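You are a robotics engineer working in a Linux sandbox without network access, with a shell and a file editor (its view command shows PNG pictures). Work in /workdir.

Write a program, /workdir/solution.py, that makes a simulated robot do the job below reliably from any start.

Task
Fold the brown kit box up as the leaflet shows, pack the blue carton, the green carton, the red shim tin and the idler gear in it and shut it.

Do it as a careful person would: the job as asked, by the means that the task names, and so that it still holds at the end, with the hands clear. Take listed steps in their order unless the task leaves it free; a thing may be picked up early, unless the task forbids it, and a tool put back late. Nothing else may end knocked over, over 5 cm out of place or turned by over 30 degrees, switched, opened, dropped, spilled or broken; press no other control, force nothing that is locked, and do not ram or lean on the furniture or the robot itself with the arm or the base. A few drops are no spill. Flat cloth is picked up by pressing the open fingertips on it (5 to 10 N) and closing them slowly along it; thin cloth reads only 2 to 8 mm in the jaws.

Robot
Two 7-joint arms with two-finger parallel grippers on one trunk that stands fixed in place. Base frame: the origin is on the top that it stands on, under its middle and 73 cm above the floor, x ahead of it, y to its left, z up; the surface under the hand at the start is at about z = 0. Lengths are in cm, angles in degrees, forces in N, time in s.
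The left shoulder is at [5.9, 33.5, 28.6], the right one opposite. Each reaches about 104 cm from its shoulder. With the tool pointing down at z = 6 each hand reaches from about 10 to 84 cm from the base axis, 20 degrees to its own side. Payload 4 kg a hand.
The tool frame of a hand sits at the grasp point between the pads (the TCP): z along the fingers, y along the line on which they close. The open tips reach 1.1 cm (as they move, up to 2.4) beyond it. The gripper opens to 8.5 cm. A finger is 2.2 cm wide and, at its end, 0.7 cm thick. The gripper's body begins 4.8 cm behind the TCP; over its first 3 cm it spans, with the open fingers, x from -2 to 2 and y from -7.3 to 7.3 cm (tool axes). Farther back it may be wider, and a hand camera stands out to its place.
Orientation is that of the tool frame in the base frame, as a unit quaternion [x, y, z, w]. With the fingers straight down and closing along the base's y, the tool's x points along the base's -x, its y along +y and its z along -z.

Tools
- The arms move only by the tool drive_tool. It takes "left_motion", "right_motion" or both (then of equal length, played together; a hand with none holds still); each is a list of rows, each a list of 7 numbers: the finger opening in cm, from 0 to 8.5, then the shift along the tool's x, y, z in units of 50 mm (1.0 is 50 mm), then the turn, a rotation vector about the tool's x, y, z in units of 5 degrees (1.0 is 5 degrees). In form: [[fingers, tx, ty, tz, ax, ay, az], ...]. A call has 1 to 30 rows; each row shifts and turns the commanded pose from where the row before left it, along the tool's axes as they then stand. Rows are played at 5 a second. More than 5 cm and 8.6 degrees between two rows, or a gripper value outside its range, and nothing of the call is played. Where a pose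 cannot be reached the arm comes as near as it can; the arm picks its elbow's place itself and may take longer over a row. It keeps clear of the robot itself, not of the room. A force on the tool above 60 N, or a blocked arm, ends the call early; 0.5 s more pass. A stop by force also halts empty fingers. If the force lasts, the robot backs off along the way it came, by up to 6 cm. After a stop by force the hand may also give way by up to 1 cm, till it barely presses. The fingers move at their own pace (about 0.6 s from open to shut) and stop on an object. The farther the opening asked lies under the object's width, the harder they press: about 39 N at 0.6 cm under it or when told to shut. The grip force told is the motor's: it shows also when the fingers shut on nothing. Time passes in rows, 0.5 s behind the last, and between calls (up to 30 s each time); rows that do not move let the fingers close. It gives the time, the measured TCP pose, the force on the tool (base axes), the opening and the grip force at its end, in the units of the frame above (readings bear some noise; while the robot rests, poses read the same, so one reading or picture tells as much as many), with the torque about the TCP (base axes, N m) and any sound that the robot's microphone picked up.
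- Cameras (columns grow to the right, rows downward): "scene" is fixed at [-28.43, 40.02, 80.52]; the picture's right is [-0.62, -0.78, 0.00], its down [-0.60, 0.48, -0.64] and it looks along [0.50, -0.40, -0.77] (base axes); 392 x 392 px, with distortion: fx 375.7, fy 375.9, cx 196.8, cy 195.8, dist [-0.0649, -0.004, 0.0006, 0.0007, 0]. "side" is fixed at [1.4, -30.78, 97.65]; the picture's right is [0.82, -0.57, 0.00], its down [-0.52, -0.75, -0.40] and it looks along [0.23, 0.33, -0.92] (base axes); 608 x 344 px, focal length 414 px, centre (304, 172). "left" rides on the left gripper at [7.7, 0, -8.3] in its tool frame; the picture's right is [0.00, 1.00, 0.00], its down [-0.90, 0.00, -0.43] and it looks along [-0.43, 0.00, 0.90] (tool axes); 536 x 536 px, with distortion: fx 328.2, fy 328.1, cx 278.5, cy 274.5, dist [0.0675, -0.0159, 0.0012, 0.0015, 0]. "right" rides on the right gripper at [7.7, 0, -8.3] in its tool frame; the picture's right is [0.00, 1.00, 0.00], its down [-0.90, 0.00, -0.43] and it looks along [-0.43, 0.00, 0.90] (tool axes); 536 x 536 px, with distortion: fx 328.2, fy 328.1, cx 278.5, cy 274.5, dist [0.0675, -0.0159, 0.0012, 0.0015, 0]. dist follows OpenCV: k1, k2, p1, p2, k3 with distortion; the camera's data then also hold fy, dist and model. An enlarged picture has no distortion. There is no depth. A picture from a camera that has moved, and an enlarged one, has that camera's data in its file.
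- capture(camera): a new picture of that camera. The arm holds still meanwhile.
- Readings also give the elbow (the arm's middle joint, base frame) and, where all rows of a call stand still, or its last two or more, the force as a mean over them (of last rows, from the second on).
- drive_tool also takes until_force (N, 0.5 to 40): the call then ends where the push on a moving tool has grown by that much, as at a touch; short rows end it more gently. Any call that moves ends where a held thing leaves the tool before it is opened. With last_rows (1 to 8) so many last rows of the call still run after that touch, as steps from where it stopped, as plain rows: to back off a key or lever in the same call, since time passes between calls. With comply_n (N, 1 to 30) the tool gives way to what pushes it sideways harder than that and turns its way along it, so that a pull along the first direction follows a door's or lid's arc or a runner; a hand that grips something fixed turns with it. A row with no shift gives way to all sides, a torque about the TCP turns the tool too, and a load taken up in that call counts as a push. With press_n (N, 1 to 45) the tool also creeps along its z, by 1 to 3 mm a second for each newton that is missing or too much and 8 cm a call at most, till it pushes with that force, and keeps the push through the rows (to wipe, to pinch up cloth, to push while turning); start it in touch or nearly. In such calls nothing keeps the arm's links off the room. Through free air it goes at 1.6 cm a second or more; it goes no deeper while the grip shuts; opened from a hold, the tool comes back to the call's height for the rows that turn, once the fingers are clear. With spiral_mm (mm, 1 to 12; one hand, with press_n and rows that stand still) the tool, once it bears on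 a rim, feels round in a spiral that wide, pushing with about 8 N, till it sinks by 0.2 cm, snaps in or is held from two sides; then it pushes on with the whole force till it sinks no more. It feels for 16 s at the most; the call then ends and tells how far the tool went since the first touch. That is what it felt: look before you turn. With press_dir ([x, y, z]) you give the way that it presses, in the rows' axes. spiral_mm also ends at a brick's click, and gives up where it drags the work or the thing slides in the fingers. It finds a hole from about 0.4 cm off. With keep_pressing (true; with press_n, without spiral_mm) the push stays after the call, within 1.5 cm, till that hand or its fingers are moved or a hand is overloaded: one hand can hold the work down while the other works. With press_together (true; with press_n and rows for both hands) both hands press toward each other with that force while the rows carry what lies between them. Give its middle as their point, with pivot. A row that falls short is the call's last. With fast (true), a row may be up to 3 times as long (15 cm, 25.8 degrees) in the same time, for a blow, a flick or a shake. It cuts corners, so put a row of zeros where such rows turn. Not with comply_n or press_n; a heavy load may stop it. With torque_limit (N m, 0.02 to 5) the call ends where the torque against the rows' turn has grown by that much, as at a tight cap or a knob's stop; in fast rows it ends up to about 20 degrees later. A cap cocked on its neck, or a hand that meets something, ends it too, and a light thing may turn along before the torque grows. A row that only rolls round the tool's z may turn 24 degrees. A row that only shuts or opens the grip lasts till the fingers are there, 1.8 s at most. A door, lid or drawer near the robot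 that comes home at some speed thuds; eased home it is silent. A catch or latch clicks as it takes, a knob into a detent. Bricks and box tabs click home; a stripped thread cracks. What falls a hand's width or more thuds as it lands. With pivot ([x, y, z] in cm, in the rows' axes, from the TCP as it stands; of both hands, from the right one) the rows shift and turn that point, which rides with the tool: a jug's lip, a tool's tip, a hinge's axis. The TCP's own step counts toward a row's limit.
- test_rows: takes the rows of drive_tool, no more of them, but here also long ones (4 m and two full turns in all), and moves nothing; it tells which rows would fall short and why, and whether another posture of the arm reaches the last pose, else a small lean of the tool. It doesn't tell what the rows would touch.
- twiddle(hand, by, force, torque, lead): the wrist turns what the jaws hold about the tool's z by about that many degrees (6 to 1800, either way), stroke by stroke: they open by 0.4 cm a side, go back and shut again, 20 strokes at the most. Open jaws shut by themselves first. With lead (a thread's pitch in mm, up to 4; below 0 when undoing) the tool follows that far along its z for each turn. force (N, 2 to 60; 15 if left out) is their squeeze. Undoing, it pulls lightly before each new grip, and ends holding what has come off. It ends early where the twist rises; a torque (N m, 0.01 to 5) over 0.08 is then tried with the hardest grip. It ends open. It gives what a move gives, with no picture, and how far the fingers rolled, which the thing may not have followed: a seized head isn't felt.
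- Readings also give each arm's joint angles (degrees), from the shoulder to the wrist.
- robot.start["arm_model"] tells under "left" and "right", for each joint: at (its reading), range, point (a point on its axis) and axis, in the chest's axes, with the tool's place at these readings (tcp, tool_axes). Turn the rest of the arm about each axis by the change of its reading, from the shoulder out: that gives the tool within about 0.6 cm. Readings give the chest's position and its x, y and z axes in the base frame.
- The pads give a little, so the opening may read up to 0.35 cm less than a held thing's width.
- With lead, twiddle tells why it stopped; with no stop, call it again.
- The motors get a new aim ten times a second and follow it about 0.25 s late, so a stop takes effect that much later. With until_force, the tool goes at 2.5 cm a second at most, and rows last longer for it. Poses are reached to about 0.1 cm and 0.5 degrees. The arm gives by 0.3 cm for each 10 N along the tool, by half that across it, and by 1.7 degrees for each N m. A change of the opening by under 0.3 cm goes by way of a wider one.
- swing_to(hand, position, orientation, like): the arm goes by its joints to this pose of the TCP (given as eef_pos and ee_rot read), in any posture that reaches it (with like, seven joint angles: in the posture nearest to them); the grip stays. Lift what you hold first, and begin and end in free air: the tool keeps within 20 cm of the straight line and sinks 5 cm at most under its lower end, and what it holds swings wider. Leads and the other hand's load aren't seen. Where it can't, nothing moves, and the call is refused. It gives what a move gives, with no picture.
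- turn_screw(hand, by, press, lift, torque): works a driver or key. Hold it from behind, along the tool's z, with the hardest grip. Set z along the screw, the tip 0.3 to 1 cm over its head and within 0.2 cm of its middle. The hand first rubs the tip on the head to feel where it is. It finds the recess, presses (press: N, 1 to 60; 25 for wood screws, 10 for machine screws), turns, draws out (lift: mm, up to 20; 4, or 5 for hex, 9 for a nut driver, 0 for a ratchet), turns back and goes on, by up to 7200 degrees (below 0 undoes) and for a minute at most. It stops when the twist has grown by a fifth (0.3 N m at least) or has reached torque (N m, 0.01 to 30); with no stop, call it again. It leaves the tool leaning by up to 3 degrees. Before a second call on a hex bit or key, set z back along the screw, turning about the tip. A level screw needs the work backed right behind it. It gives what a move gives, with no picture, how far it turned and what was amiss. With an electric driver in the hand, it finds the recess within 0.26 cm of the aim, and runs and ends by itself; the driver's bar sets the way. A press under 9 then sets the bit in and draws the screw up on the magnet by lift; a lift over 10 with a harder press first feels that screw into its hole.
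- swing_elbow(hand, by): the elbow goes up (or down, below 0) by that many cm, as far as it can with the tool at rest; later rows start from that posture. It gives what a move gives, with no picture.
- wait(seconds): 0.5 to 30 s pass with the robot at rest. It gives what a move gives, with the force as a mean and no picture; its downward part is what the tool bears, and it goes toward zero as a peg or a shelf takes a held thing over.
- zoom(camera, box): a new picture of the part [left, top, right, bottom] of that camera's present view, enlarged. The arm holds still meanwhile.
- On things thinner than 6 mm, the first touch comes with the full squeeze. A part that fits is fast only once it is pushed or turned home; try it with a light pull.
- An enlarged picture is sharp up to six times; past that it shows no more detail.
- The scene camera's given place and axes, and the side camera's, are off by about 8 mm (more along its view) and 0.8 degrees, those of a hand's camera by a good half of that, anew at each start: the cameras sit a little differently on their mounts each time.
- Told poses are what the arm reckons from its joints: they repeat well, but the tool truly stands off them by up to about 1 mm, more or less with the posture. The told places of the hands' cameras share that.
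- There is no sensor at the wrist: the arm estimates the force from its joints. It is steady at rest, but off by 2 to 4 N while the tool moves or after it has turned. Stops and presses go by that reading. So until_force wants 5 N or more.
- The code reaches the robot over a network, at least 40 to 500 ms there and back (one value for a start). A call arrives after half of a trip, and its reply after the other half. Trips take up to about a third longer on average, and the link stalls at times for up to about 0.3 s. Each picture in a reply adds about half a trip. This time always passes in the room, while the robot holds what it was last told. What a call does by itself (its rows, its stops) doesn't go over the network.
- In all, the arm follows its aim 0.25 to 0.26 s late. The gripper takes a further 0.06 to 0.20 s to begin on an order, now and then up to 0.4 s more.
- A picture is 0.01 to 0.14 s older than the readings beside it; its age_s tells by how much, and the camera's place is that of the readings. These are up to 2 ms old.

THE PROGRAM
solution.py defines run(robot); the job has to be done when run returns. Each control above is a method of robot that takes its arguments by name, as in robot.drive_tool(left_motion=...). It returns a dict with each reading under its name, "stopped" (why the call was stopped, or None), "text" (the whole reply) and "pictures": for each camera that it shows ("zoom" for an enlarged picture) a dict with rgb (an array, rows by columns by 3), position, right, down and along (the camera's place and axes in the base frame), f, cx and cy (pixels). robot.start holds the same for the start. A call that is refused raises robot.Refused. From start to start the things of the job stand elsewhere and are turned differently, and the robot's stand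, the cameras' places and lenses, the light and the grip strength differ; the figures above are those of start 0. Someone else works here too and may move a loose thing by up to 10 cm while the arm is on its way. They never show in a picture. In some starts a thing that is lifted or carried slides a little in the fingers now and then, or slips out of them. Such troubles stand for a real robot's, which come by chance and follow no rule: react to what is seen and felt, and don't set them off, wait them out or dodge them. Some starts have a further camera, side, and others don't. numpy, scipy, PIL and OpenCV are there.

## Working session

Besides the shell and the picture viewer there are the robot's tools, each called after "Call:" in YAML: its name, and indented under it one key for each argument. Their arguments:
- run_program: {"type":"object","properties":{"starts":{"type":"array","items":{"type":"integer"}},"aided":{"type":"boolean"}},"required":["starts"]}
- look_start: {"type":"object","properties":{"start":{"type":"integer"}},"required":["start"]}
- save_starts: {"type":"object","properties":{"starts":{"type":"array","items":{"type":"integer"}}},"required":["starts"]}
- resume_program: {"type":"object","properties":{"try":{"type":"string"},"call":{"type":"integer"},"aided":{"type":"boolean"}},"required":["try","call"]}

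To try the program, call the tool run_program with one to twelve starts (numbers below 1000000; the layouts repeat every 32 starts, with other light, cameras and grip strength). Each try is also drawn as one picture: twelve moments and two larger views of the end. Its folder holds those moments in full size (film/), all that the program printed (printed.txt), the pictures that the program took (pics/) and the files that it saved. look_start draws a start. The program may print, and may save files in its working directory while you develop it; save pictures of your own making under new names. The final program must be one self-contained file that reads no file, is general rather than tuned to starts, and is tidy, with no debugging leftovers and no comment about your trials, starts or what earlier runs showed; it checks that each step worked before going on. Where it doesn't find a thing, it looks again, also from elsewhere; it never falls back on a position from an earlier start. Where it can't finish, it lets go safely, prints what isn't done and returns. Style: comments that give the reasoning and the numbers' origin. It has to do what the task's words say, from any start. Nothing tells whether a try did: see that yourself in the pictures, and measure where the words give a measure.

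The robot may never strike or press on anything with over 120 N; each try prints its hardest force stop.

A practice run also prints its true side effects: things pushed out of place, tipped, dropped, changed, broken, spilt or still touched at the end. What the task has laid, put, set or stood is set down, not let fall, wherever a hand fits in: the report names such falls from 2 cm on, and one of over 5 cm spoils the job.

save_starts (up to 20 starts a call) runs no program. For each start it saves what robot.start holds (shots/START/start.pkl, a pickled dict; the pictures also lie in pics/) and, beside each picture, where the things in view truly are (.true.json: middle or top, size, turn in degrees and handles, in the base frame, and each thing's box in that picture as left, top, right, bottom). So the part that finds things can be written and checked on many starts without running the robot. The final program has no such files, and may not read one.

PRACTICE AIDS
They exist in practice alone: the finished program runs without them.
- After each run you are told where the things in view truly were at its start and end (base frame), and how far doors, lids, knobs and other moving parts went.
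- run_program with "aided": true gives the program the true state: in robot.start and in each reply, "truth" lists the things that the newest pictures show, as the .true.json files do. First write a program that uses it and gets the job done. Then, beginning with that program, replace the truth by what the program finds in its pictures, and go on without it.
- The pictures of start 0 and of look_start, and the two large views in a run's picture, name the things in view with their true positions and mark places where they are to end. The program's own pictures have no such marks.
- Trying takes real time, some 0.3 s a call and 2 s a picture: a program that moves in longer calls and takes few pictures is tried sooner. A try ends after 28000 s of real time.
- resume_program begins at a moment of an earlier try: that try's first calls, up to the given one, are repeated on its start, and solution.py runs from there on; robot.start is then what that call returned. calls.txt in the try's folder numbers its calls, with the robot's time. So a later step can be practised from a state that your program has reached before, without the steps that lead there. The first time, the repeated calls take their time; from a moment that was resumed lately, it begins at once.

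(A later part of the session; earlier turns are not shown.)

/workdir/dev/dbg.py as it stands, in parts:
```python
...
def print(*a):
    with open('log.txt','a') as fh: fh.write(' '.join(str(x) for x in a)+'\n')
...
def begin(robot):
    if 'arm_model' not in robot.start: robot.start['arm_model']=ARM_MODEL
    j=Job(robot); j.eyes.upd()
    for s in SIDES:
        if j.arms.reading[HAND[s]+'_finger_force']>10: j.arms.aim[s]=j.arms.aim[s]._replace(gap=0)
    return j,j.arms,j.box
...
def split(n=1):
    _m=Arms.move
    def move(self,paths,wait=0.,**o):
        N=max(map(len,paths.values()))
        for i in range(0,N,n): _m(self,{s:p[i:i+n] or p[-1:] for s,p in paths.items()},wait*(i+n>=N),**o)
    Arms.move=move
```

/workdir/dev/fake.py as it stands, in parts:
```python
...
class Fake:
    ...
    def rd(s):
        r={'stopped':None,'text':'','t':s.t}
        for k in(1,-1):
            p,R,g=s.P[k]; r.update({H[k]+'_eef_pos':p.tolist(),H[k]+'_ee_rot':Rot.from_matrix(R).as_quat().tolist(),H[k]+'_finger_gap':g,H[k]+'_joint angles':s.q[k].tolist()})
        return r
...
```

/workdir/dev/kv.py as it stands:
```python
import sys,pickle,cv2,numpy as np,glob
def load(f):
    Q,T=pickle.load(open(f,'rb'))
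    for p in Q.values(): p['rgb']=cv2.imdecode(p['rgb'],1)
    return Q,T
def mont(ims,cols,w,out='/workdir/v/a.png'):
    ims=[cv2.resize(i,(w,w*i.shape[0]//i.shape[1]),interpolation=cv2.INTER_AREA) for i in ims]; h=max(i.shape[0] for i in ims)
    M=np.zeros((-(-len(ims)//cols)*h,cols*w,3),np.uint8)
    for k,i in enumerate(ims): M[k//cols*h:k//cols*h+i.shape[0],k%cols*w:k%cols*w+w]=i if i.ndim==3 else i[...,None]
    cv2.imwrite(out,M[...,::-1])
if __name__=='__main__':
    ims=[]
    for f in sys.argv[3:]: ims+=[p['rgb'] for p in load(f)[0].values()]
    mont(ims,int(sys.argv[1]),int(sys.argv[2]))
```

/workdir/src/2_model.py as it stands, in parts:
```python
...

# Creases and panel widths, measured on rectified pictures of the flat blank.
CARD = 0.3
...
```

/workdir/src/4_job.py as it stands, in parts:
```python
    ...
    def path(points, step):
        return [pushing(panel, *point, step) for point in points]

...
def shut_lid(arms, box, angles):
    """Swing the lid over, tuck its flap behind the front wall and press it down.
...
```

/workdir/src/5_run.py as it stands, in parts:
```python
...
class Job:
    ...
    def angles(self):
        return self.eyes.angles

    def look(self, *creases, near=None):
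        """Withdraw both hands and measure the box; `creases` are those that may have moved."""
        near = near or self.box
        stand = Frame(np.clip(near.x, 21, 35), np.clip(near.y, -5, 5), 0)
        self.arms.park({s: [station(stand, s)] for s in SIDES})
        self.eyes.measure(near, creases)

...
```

Call:
resume_program:
  try: "057_start67"
  call: 40
  aided: true

```text
start 67: the program ran to its end; ended at 138 s after 42 calls; force stops 0; side effects: none; picture: runs/059_start67/film.png
truly, at the start (base frame, cm): brown kit box middle [16.4, 1.2, 0.2], turned -88.0 degrees; blue carton middle [17.6, 28.1, 1.0], turned -168.0 degrees; brown kit box inside top [16.6, 1.2, 0.3], turned -88.0 degrees; green carton middle [32.4, 18.8, 0.9], turned -95.0 degrees; red shim tin middle [17.3, -27.6, 0.9], turned -1.0 degrees; idler gear middle [23.3, -14.8, 0.9], turned -122.0 degrees; leaflet middle [53.4, 1.8, 13.3], turned -88.0 degrees; brown kit box left lid wing middle [33.9, 12.3, 0.2], turned to 0.0 degrees (shut 90.0, open 0.0); brown kit box right lid wing middle [34.7, -8.3, 0.2], turned to 0.0 degrees (shut 90.0, open 0.0); brown kit box lid flap middle [42.1, 2.3, 0.2], turned to -0.0 degrees (shut 90.0, open 0.0); brown kit box right back ear middle [25.9, -9.7, 0.2], turned to 0.0 degrees (shut 90.0, open 0.0); brown kit box lid middle [34.0, 2.0, 0.2], turned to 0.0 degrees (shut 90.0, open 0.0); brown kit box left back ear middle [24.9, 12.9, 0.2], turned to 0.0 degrees (shut 90.0, open 0.0); brown kit box back wall middle [25.5, 1.6, 0.2], turned to 0.0 degrees (shut 90.0, open 0.0); brown kit box right side middle [16.9, -10.1, 0.2], turned to 0.0 degrees (shut 90.0, open 0.0); brown kit box left side middle [15.9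, 12.5, 0.2], turned to 0.0 degrees (shut 90.0, open 0.0)
truly, at the end (base frame, cm): brown kit box middle [22.5, -0.2, 0.2], turned 90.0 degrees; blue carton middle [17.6, 28.1, 1.0], turned -168.0 degrees; brown kit box inside top [22.4, -0.2, 0.3], turned 90.0 degrees; green carton middle [39.2, 21.6, 0.9], turned -97.0 degrees; red shim tin middle [17.3, -27.6, 0.9], turned -1.0 degrees; idler gear middle [29.9, 28.1, 0.9], turned -142.0 degrees; brown kit box left front ear middle [31.7, -11.5, 0.2], turned to 0.1 degrees (shut 90.0, open 0.0); brown kit box right front ear middle [31.9, 11.1, 0.2], turned to 0.0 degrees (shut 90.0, open 0.0); brown kit box right side middle [22.6, 11.2, 0.2], turned to -0.0 degrees (shut 90.0, open 0.0); brown kit box left side middle [22.4, -11.5, 0.2], turned to 0.0 degrees (shut 90.0, open 0.0); brown kit box front wall middle [31.6, -0.2, 0.2], turned to 0.0 degrees (shut 90.0, open 0.0); brown kit box wall top middle [34.1, -0.3, 0.2], turned to 0.1 degrees (shut 90.0, open 0.0); brown kit box inner wall middle [36.5, -0.3, 0.2], turned to 0.1 degrees (shut 90.0, open 0.0); brown kit box right back ear middle [13.6, 11.2, 0.2], turned to 0.1 degrees (shut 90.0, open 0.0); brown kit box left back ear middle [13.4, -11.4, 0.2], turned to -0.0 degrees (shut 90.0, open 0.0); leaflet middle [53.4, 1.8, 13.3], turned -88.0 degrees
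truly, parts that move: brown kit box left lid wing turns from 90 (shut) to 0 (open) degrees: 0 at the start, -0.2 to 0.4 on the way, 0.4 at the end; brown kit box right lid wing turns from 90 (shut) to 0 (open) degrees: 0 at the start, -0.1 to 0.4 on the way, 0 at the end; brown kit box lid flap turns from 90 (shut) to 0 (open) degrees: -0 at the start, -0.1 to 0.2 on the way, 0.2 at the end; brown kit box right back ear turns from 90 (shut) to 0 (open) degrees: 0 at the start, 0 to 0.8 on the way, 0.1 at the end; brown kit box lid turns from 90 (shut) to 0 (open) degrees: 0 at the start, -0.1 to 0.1 on the way, -0 at the end; brown kit box left back ear turns from 90 (shut) to 0 (open) degrees: 0 at the start, 0 to 0.2 on the way, -0 at the end; brown kit box back wall turns from 90 (shut) to 0 (open) degrees: 0 at the start, -0.1 to 0.1 on the way, -0 at the end; brown kit box right side turns from 90 (shut) to 0 (open) degrees: 0 at the start, -0.1 to 0.2 on the way, -0 at the end
```

```bash
cd /workdir && ./lga; cat > dev/x.py <<'E'
VERBOSE={"shut_lid"}
split(4)
def experiment(robot):
    j,arms,box=begin(robot); j.look(); j.eyes.angles.update(back=15,lid=30); shut_lid(arms,j.box,j.angles); j.look()
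E
./mk truth dev/x.py
```

```text
01:50:45
== 059_start67
#1 t71   . l[-18.7,-10.4,0.7]F[2,4,11]g0.0 r[3,11.7,0.7]F[1,2,12]g0.0 [12.8,-0.2,-177] 
#2 t74   . l[-9.1,-16.2,0.7]F[8,-1,12]g0.0 r[-5.5,14.6,0.7]F[-4,2,12]g0.0 [13.5,-3.7,-147] 
#3 t75   . l[-8.7,-16.3,6.2]F[2,0,-2]g0.0 r[-5.8,14.5,6.3]F[0,0,-1]g0.0 [13.5,-3.7,-147] 
#6 t78 drag [13.5,-3.7,-147] 
#7 t81   . l[-25.6,-5,0.8]F[2,-0,9]g0.0 r[9.2,11.3,0.8]F[2,0,13]g0.0 [13.5,-3.7,-147] 
#8 t84   . l[-17.9,-17.3,0.8]F[8,0,10]g0.0 r[-1.7,17.5,0.5]F[-1,-3,8]g0.0 [14.8,-5.7,-113] 
#9 t85   . l[-17.8,-17.4,6.5]F[2,-1,-3]g0.0 r[-1.9,17.5,6.3]F[-1,-1,-1]g0.0 [14.7,-5.7,-113] 
#12 t88 drag [14.7,-5.7,-113] 
#13 t91   . l[-25.6,-0.1,0.8]F[0,-2,13]g0.0 r[14,6,0.8]F[1,-1,10]g0.0 [14.7,-5.7,-113] 
#14 t95   . l[-21.7,-12.4,0.8]F[6,2,10]g0.0 r[4.5,18,0.5]F[-7,-5,12]g0.0 [17.5,-6.1,-81] 
#15 t96   . l[-21.6,-12.5,6.4]F[3,-0,-3]g0.0 r[4.2,18.4,6.2]F[-1,-1,-1]g0.0 [17.6,-6,-80] 
#18 t98 drag [17.6,-6,-80] 
#19 t101   . l[-18.8,10.4,0.8]F[1,1,10]g0.0 r[14,-6,0.8]F[0,-1,11]g0.0 [17.6,-6,-80] 
#20 t105   . l[-22.3,4.7,0.8]F[6,-2,11]g0.0 r[14.2,5.6,0.8]F[-5,-2,12]g0.0 [19.8,-5.3,-60] 
#21 t106   . l[-22.5,4.2,6.4]F[2,-1,-4]g0.0 r[14.2,6,6.4]F[-1,-1,0]g0.0 [19.8,-5.3,-59] 
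#24 t108 drag [19.8,-5.3,-59] 
#25 t112   . l[-18.6,10.4,0.8]F[4,-0,9]g0.0 r[13.9,-6,0.8]F[-0,1,9]g0.0 [19.8,-5.3,-59] 
#26 t115   . l[-22,3.2,0.8]F[7,3,12]g0.0 r[14.2,6.4,0.8]F[-4,-6,10]g0.0 [21.5,-4,-35] 
#27 t116   . l[-22,3,6.5]F[2,-1,-3]g0.0 r[14.2,6.7,6.4]F[-1,-2,-1]g0.0 [21.5,-4,-35] 
#30 t118 drag [21.5,-4,-35] 
#31 t122   . l[-9.1,11.3,0.5]F[1,1,12]g0.0 r[9.2,-11.4,0.5]F[1,-0,8]g0.0 [21.5,-4,-35] 
#32 t125   . l[-15.5,7.6,0.6]F[8,1,11]g0.0 r[12.7,0.9,0.5]F[-2,-4,13]g0.0 [22.6,-0.9,-4] 
#33 t126   . l[-15.7,7.5,6.1]F[3,-1,-3]g0.0 r[12.7,1,6.2]F[1,0,1]g0.0 [22.6,-0.9,-4] 
#36 t128 drag [22.6,-0.9,-4] 
#37 t132   . l[9.1,11.3,0.6]F[0,0,10]g0.0 r[-9.1,-11.4,0.5]F[2,-2,11]g0.0 [22.6,-0.9,-4] 
#38 t134   . l[8.5,12.6,0.6]F[6,-8,12]g0.0 r[-8.5,-11.1,0.5]F[-2,-2,12]g0.0 [22.6,-0.3,-1] 
#39 t135   . l[8.2,13,6]F[1,1,-1]g0.0 r[-8.3,-11,6.2]F[0,-0,0]g0.0 [22.5,-0.2,0] 
#42 t137 drag [22.5,-0.2,0] 
#42 t137 end [22.5,-0.2,0] 
wall 168
```

Call:
resume_program:
  try: "057_start67"
  call: 253
  aided: true

```text
start 67: the program ran to its end; ended at 518 s after 21 calls; force stops 0; side effects: none; picture: runs/060_start67/film.png
truly, at the start (base frame, cm): brown kit box middle [16.4, 1.2, 0.2], turned -88.0 degrees; blue carton middle [17.6, 28.1, 1.0], turned -168.0 degrees; brown kit box inside top [16.6, 1.2, 0.3], turned -88.0 degrees; green carton middle [32.4, 18.8, 0.9], turned -95.0 degrees; red shim tin middle [17.3, -27.6, 0.9], turned -1.0 degrees; idler gear middle [23.3, -14.8, 0.9], turned -122.0 degrees; leaflet middle [53.4, 1.8, 13.3], turned -88.0 degrees; brown kit box left lid wing middle [33.9, 12.3, 0.2], turned to 0.0 degrees (shut 90.0, open 0.0); brown kit box right lid wing middle [34.7, -8.3, 0.2], turned to 0.0 degrees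 (shut 90.0, open 0.0); brown kit box lid flap middle [42.1, 2.3, 0.2], turned to -0.0 degrees (shut 90.0, open 0.0); brown kit box right back ear middle [25.9, -9.7, 0.2], turned to 0.0 degrees (shut 90.0, open 0.0); brown kit box lid middle [34.0, 2.0, 0.2], turned to 0.0 degrees (shut 90.0, open 0.0); brown kit box left back ear middle [24.9, 12.9, 0.2], turned to 0.0 degrees (shut 90.0, open 0.0); brown kit box back wall middle [25.5, 1.6, 0.2], turned to 0.0 degrees (shut 90.0, open 0.0); brown kit box right side middle [16.9, -10.1, 0.2], turned to 0.0 degrees (shut 90.0, open 0.0); brown kit box left side middle [15.9, 12.5, 0.2], turned to 0.0 degrees (shut 90.0, open 0.0)
truly, at the end (base frame, cm): brown kit box middle [31.0, -0.8, 0.2], turned 108.0 degrees; blue carton middle [27.0, 1.7, 1.3], turned -162.0 degrees; brown kit box inside top [30.9, -0.9, 0.3], turned 108.0 degrees; green carton middle [31.8, 4.0, 1.2], turned -70.0 degrees; red shim tin middle [29.0, -5.4, 1.2], turned 7.0 degrees; idler gear middle [34.5, -3.6, 1.2], turned -114.0 degrees; brown kit box left lid wing middle [33.3, -9.2, 2.7], turned to 92.9 degrees (shut 90.0, open 0.0); brown kit box wall top middle [37.3, 1.2, 4.5], turned to 83.3 degrees (shut 90.0, open 0.0); brown kit box left side middle [33.9, -9.5, 2.3], turned to 90.3 degrees (shut 90.0, open 0.0); brown kit box right lid wing middle [27.9, 7.2, 2.7], turned to 93.5 degrees (shut 90.0, open 0.0); brown kit box right side middle [28.2, 7.9, 2.3], turned to 90.3 degrees (shut 90.0, open 0.0); brown kit box front wall middle [37.6, 1.3, 2.3], turned to 89.3 degrees (shut 90.0, open 0.0); brown kit box inner wall middle [36.9, 1.1, 2.4], turned to 95.7 degrees (shut 90.0, open 0.0); brown kit box lid flap middle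 [36.5, 1.0, 2.4], turned to 85.4 degrees (shut 90.0, open 0.0); leaflet middle [53.5, 1.8, 13.3], turned -88.0 degrees; brown kit box left back ear middle [26.8, -9.2, 2.3], turned to 89.4 degrees (shut 90.0, open 0.0)
truly, parts that move: brown kit box left lid wing turns from 90 (shut) to 0 (open) degrees: 0 at the start, 0 to 172 on the way, 92.9 at the end; brown kit box right lid wing turns from 90 (shut) to 0 (open) degrees: 0 at the start, -0.7 to 172 on the way, 93.5 at the end; brown kit box lid flap turns from 90 (shut) to 0 (open) degrees: -0 at the start, -12.2 to 94.1 on the way, 85.4 at the end; brown kit box right back ear turns from 90 (shut) to 0 (open) degrees: 0 at the start, 0 to 91 on the way, 89.4 at the end; brown kit box lid turns from 90 (shut) to 0 (open) degrees: 0 at the start, -0.3 to 94.1 on the way, 94.1 at the end; brown kit box left back ear turns from 90 (shut) to 0 (open) degrees: 0 at the start, 0 to 90.1 on the way, 89.4 at the end; brown kit box back wall turns from 90 (shut) to 0 (open) degrees: 0 at the start, 0 to 89.7 on the way, 87.2 at the end; brown kit box right side turns from 90 (shut) to 0 (open) degrees: 0 at the start, 0 to 90.4 on the way, 90.3 at the end
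```

```bash
cd /workdir && ./lga
```

```text
01:55:50
== 060_start67
#3 t483  [30.6,-1.3,20] front=89 top=83 inner=96 back=15 s+=90 be+=90 s-=90 be-=89 w-=96
#4 t487   . l[-18.3,0.2,7]F[-1,-0,4]g8.03 r[7.9,-4.1,3]F[2,-0,-0]g0.0 [30.3,-1.3,19] lid=28 flap=39 w+=96
#5 t490   . l[-10.2,0.1,11.9]F[-1,-0,3]g8.03 [30.3,-1.3,19] back=32 lid=43 flap=46
#6 t492   . l[2.9,0,12.2]F[-4,-1,4]g8.07 [30.3,-1.3,19] lid=62
#7 t494   . l[4.9,0.1,10.6]F[0,2,4]g8.07 [30.5,-1.1,17] w+=94 w-=93
#8 t497   . r[-12.6,-2.2,2.5]F[1,-0,-2]g0.0 [30.4,-1.2,16] back=79
#9 t499   . r[-8,-2.1,2.5]F[-0,1,-1]g0.0 [31,-0.9,17] back=88 lid=49
#10 t501   . l[4.4,0.1,9.6]F[1,-0,4]g3.85 [31,-0.9,17] back=90 lid=62
#11 t503   . l[4.4,0.2,8.5]F[3,2,3]g3.03 [31,-0.9,17] back=84 lid=73 flap=74
#12 t504   . l[4.6,0.2,7.3]F[5,4,5]g2.48 [30.9,-0.9,18] lid=78 flap=92
#13 t505   . l[4.8,0.2,5.9]F[4,2,4]g2.48 [30.8,-0.9,18] back=86 lid=84 flap=94
#14 t508   . l[6.2,0.1,4.8]F[1,1,3]g5.03 [31,-0.8,18] lid=90 flap=88
#15 t509   . l[6.2,0.1,4.1]F[1,-0,3]g5.03 [31,-0.8,18] lid=94 flap=85
#16 t510   . l[6.2,0.1,12]F[1,-0,2]g5.03 r[-7.9,-2.1,10.6]F[2,0,-2]g0.0 [31,-0.8,18] 
#21 t517 shut_lid [31,-0.8,18] 
#21 t517 end [31,-0.8,18] 
wall 267
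```

```bash
cd /workdir; python3 - <<'E'
import sys,glob; sys.path.insert(0,'dev')
from kv import *
ims=[]
for d in ('057_start64','057_start73','057_start92','057_start89'):
    for f in sorted(glob.glob(f'runs/{d}/k0[12]*')):
        Q,T=load(f); ims+=[Q[c]['rgb'] for c in('left','right')]
mont(ims,4,380)
E
```

```text
(no output)
```

View /workdir/v/a.png

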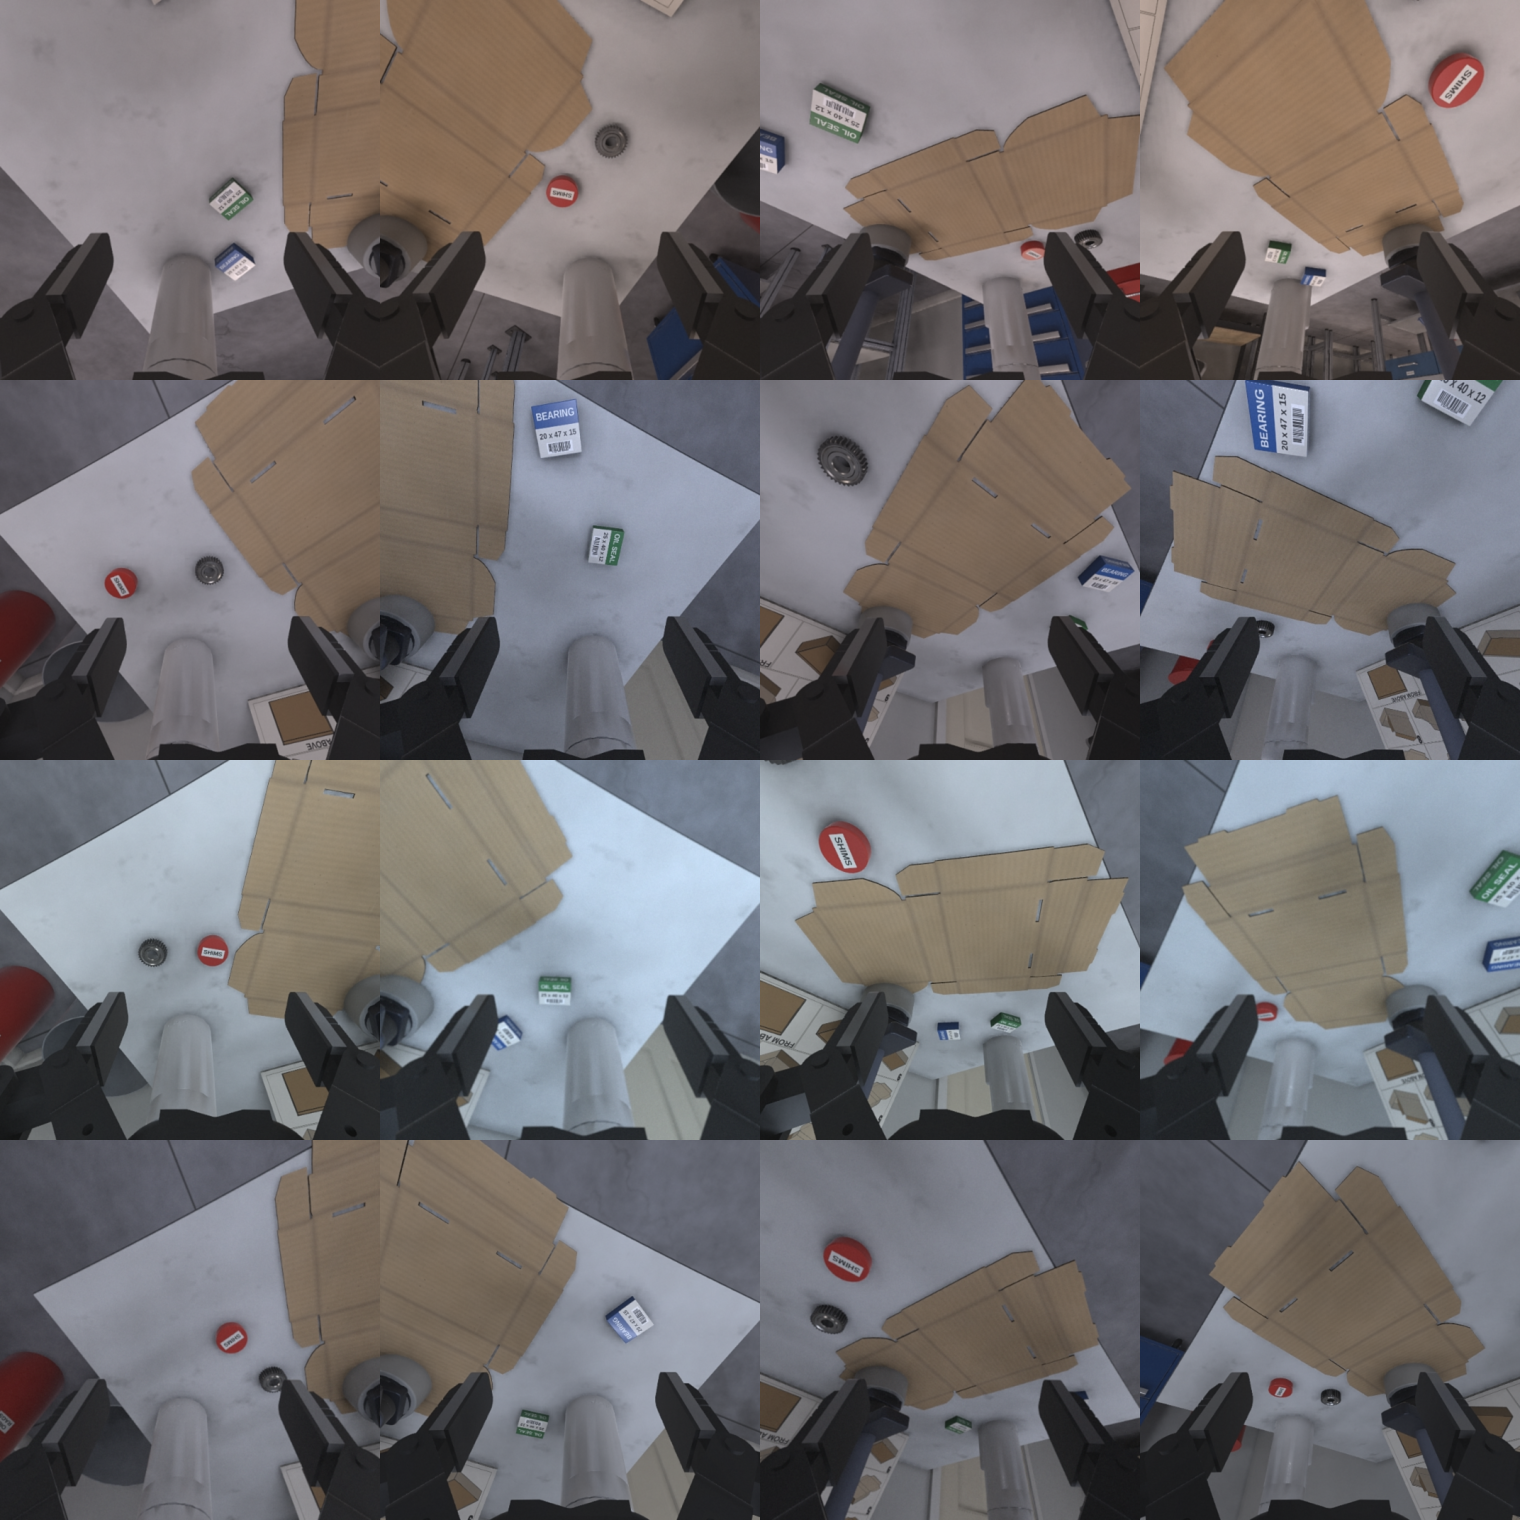

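```bash
cd /workdir && ls runs/057_start73 | grep pkl | tr '\n' ' '; python3 - <<'E'
import sys,glob; sys.path.insert(0,'dev')
from kv import *
ims=[]
for k in (8,10,11,15,16,26,27):
    f=glob.glob(f'runs/057_start73/k{k:02d}*')[0]
    Q,T=load(f); ims+=[Q[c]['rgb'][:430] for c in('left','right') if c in Q]
del ims[-3]; del ims[1]
mont(ims,3,536)
E
```

```text
k01_survey.pkl k02_first.pkl k03_pin_blue.pkl k04_look.pkl k05_look.pkl k06_look.pkl k07_look.pkl k08_look.pkl k09_look.pkl k10_look.pkl k11_look.pkl k12_look.pkl k13_look.pkl k14_look.pkl k15_look.pkl k16_look.pkl k17_look.pkl k18_pin_idler.pkl k19_look.pkl k20_pin_red.pkl k21_look.pkl k22_pin_green.pkl k23_look.pkl k24_pin_blue.pkl k25_look.pkl k26_look.pkl k27_look.pkl 
```

View /workdir/v/a.png

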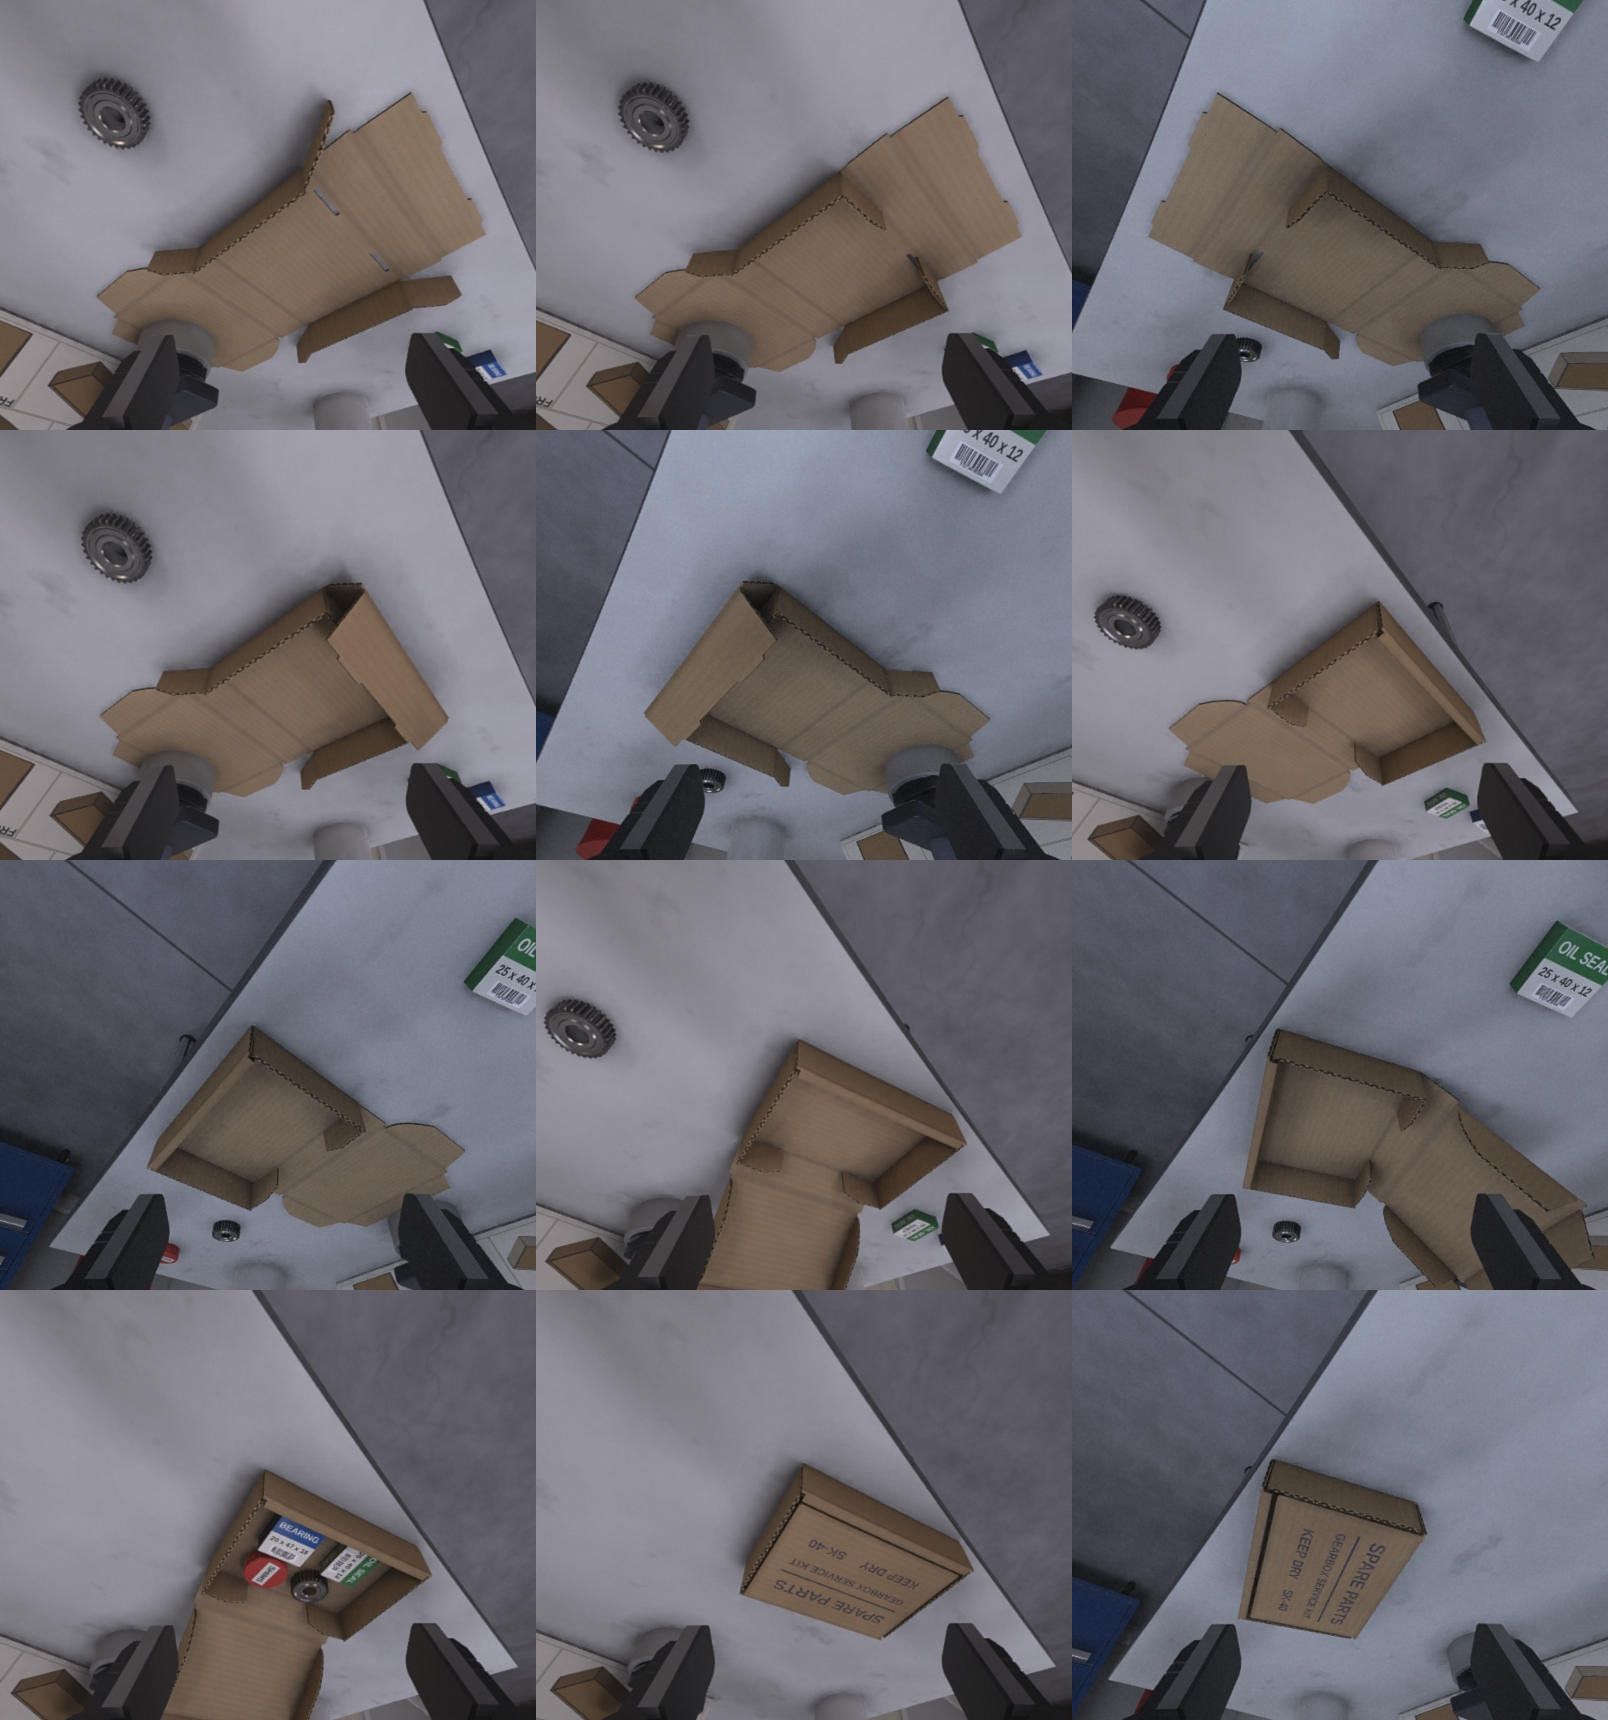

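```bash
cd /workdir && python3 - <<'E'
import sys,glob; sys.path.insert(0,'dev')
from kv import *
N={'blue':'blue carton','green':'green carton','red':'red shim tin','idler':'idler gear'}
ims=[]
for k,n in N.items():
    fs=sorted(glob.glob(f'runs/05[37]*/k*pin_{k}*'))[:16 if k!='red' else 8]; row=[]
    for f in fs:
        Q,T=load(f); c=list(Q.values())[0]; p=np.array(T[3][n]['centre']); d=p-c['position']; z=d@c['along']; u=c['cx']+c['f']*(d@c['right'])/z; v=c['cy']+c['f']*(d@c['down'])/z
        row.append(cv2.getRectSubPix(c['rgb'],(190,190),(float(u),float(v))))
    print(n,T[3][n]['size'],round(u),round(v)); ims+=row+[row[0]*0]*(-len(row)%8)
mont(ims,8,170)
E
```

```text
blue carton [5.0, 5.0, 2.0] 280 250
green carton [5.2, 4.4, 1.8] 276 249
red shim tin [4.8, 4.8, 1.8] 279 287
idler gear [4.1, 4.1, 1.7] 281 269
```

View /workdir/v/a.png

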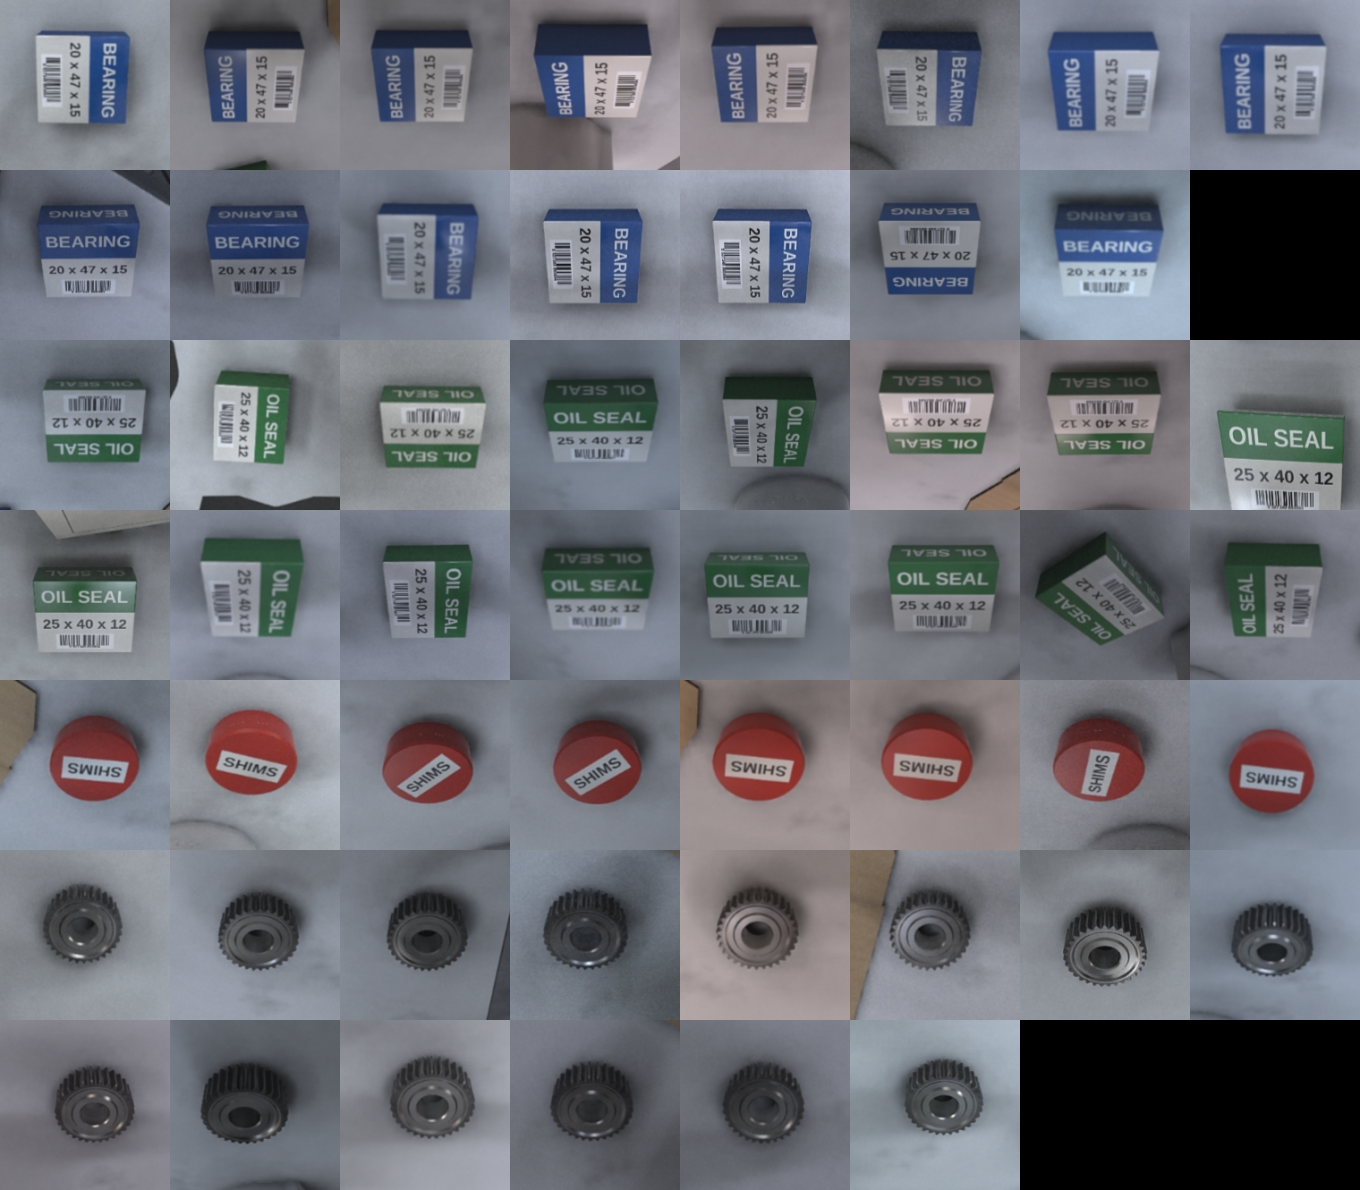

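```bash
cd /workdir && python3 - <<'E'
import sys,glob; sys.path.insert(0,'dev')
from kv import *
from scipy.spatial.transform import Rotation as Rot
S=set(); D=[]
for n in range(32):
    st=pickle.load(open(f'shots/{n}/start.pkl','rb'))
    for h in('left','right'):
        c=st['pictures'][h]; R=Rot.from_quat(st[h+'_ee_rot']).as_matrix()
        S.add((c['rgb'].shape,c.get('model'),tuple(np.round(R.T@(np.array(c['position'])-st[h+'_eef_pos']),1)+0.),tuple(np.round(R.T@c['along'],2)+0.))); D.append([c['f'],c['cx'],c['cy'],*c.get('dist',[0]*5)[:2]])
print(str(S).replace('np.float64','')); print(np.min(D,0),np.max(D,0)); print({k:v for k,v in c.items() if k!='rgb'})
def lc(p): 
    l=np.log(np.array(p,float)+4); return np.array([l[...,0]-l[...,2],l[...,1]-(l[...,0]+l[...,2])/2,l.mean(-1)])
for d in sorted(glob.glob('runs/057_*'))[:6]:
  for h in('left',):
    o=''
    for f in sorted(glob.glob(d+'/k*look*'))[::8]:
        Q,T=load(f); a=lc(cv2.GaussianBlur(Q[h]['rgb'],(0,0),1.5)[:330]).reshape(3,-1).T
        b=a[a[:,2]>np.percentile(a[:,2],50)]; w=np.median(b[b[:,0]<.3],0); cd=a[(a[:,0]-w[0]>.25)&(abs(a[:,1]-w[1])<.2)]-w
        o+=f' W{np.round(w,2)} card a{np.round(np.percentile(cd[:,0],[5,50,95]),2)} b{np.median(cd[:,1]):.2f}'
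    print(d[-2:],o)
for n in('blue carton','green carton','red shim tin'):
    o=[]
    for f in glob.glob(f'runs/05[37]*/k*pin_{n.split()[0]}*'):
        Q,T=load(f); a=lc(cv2.GaussianBlur(list(Q.values())[0]['rgb'],(0,0),1)[170:350,190:370]).reshape(3,-1).T[:,:2]; a-=np.median(a,0); a=a[np.hypot(*a.T)>.2]; o.append(np.median(a,0))
    print(n,np.round(np.min(o,0),2),np.round(np.max(o,0),2))
E
```

```text
{((536, 536, 3), 'radial', ((7.6), (0.0), (-8.4)), ((-0.43), (0.0), (0.9))), ((536, 536, 3), 'radial', ((7.6), (-0.1), (-8.2)), ((-0.43), (0.0), (0.9))), ((536, 536, 3), 'radial', ((7.6), (0.0), (-8.2)), ((-0.43), (0.0), (0.9))), ((536, 536, 3), 'radial', ((7.8), (-0.1), (-8.2)), ((-0.43), (0.0), (0.9))), ((536, 536, 3), 'radial', ((7.6), (0.1), (-8.2)), ((-0.43), (0.0), (0.9))), ((536, 536, 3), 'radial', ((7.7), (-0.1), (-8.3)), ((-0.43), (0.0), (0.9))), ((536, 536, 3), 'radial', ((7.7), (0.1), (-8.3)), ((-0.43), (0.0), (0.9))), ((536, 536, 3), 'radial', ((7.7), (-0.1), (-8.2)), ((-0.43), (0.0), (0.9))), ((536, 536, 3), 'radial', ((7.7), (0.0), (-8.3)), ((-0.43), (0.0), (0.9))), ((536, 536, 3), 'radial', ((7.7), (0.1), (-8.2)), ((-0.43), (0.0), (0.9))), ((536, 536, 3), 'radial', ((7.6), (0.0), (-8.0)), ((-0.43), (0.0), (0.9))), ((536, 536, 3), 'radial', ((7.7), (0.0), (-8.4)), ((-0.43), (0.0), (0.9))), ((536, 536, 3), 'radial', ((7.8), (0.0), (-8.2)), ((-0.43), (0.0), (0.9))), ((536, 536, 3), 'radial', ((7.8), (0.1), (-8.2)), ((-0.43), (0.0), (0.9))), ((536, 536, 3), 'radial', ((7.8), (0.0), (-8.3)), ((-0.43), (0.0), (0.9))), ((536, 536, 3), 'radial', ((7.6), (0.0), (-8.3)), ((-0.43), (0.0), (0.9)))}
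[ 3.282e+02  2.785e+02  2.745e+02  6.750e-02 -1.590e-02] [ 3.282e+02  2.785e+02  2.745e+02  6.750e-02 -1.590e-02]
{'position': array([29.71, -3.83, 36.46]), 'right': array([ 5.e-04,  1.e+00, -5.e-04]), 'down': array([ 9.021e-01, -3.000e-04,  4.316e-01]), 'along': array([ 4.316e-01, -7.000e-04, -9.021e-01]), 'f': 328.2, 'cx': 278.5, 'cy': 274.5, 'fy': 328.1, 'dist': array([ 0.0675, -0.0159,  0.0012,  0.0015,  0.    ]), 'model': 'radial', 'age_s': 0.033}
64  W[ 0.02 -0.04  5.04] card a[0.35 0.38 0.39] b0.04 W[ 0.02 -0.04  4.97] card a[0.34 0.37 0.39] b0.04 W[ 0.02 -0.04  5.1 ] card a[0.26 0.38 0.49] b0.03 W[ 0.02 -0.04  4.96] card a[0.29 0.42 0.51] b0.03
67  W[-0.08 -0.01  5.11] card a[0.35 0.38 0.4 ] b0.04 W[-0.08 -0.    5.13] card a[0.34 0.37 0.39] b0.04 W[-0.07 -0.    5.14] card a[0.26 0.39 0.49] b0.03 W[-0.08 -0.    5.11] card a[0.3  0.42 0.5 ] b0.03
69  W[-0.17 -0.01  5.1 ] card a[0.34 0.37 0.38] b0.03 W[-0.17 -0.01  5.07] card a[0.35 0.37 0.46] b0.04 W[-0.17 -0.01  5.  ] card a[0.3  0.39 0.49] b0.03
73  W[-0.05 -0.04  5.04] card a[0.33 0.36 0.38] b0.03 W[-0.06 -0.04  5.04] card a[0.35 0.38 0.51] b0.04 W[-0.05 -0.04  4.94] card a[0.32 0.39 0.53] b0.03
75  W[-0.12 -0.01  4.88] card a[0.34 0.37 0.38] b0.04 W[-0.13 -0.01  5.  ] card a[0.35 0.38 0.5 ] b0.04 W[-0.12 -0.01  4.91] card a[0.32 0.38 0.52] b0.04
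78  W[-0.07 -0.02  5.09] card a[0.34 0.37 0.38] b0.04 W[-0.07 -0.02  5.07] card a[0.35 0.38 0.48] b0.04 W[-0.07 -0.02  5.1 ] card a[0.32 0.39 0.48] b0.03
blue carton [-0.73 -0.07] [-0.42 -0.03]
green carton [nan nan] [nan nan]
red shim tin [ 0.7  -0.42] [ 1.01 -0.31]
numpy/_core/fromnumeric.py:3860: RuntimeWarning: Mean of empty slice.
  return _methods._mean(a, axis=axis, dtype=dtype,
numpy/_core/_methods.py:136: RuntimeWarning: invalid value encountered in divide
  ret = um.true_divide(
```

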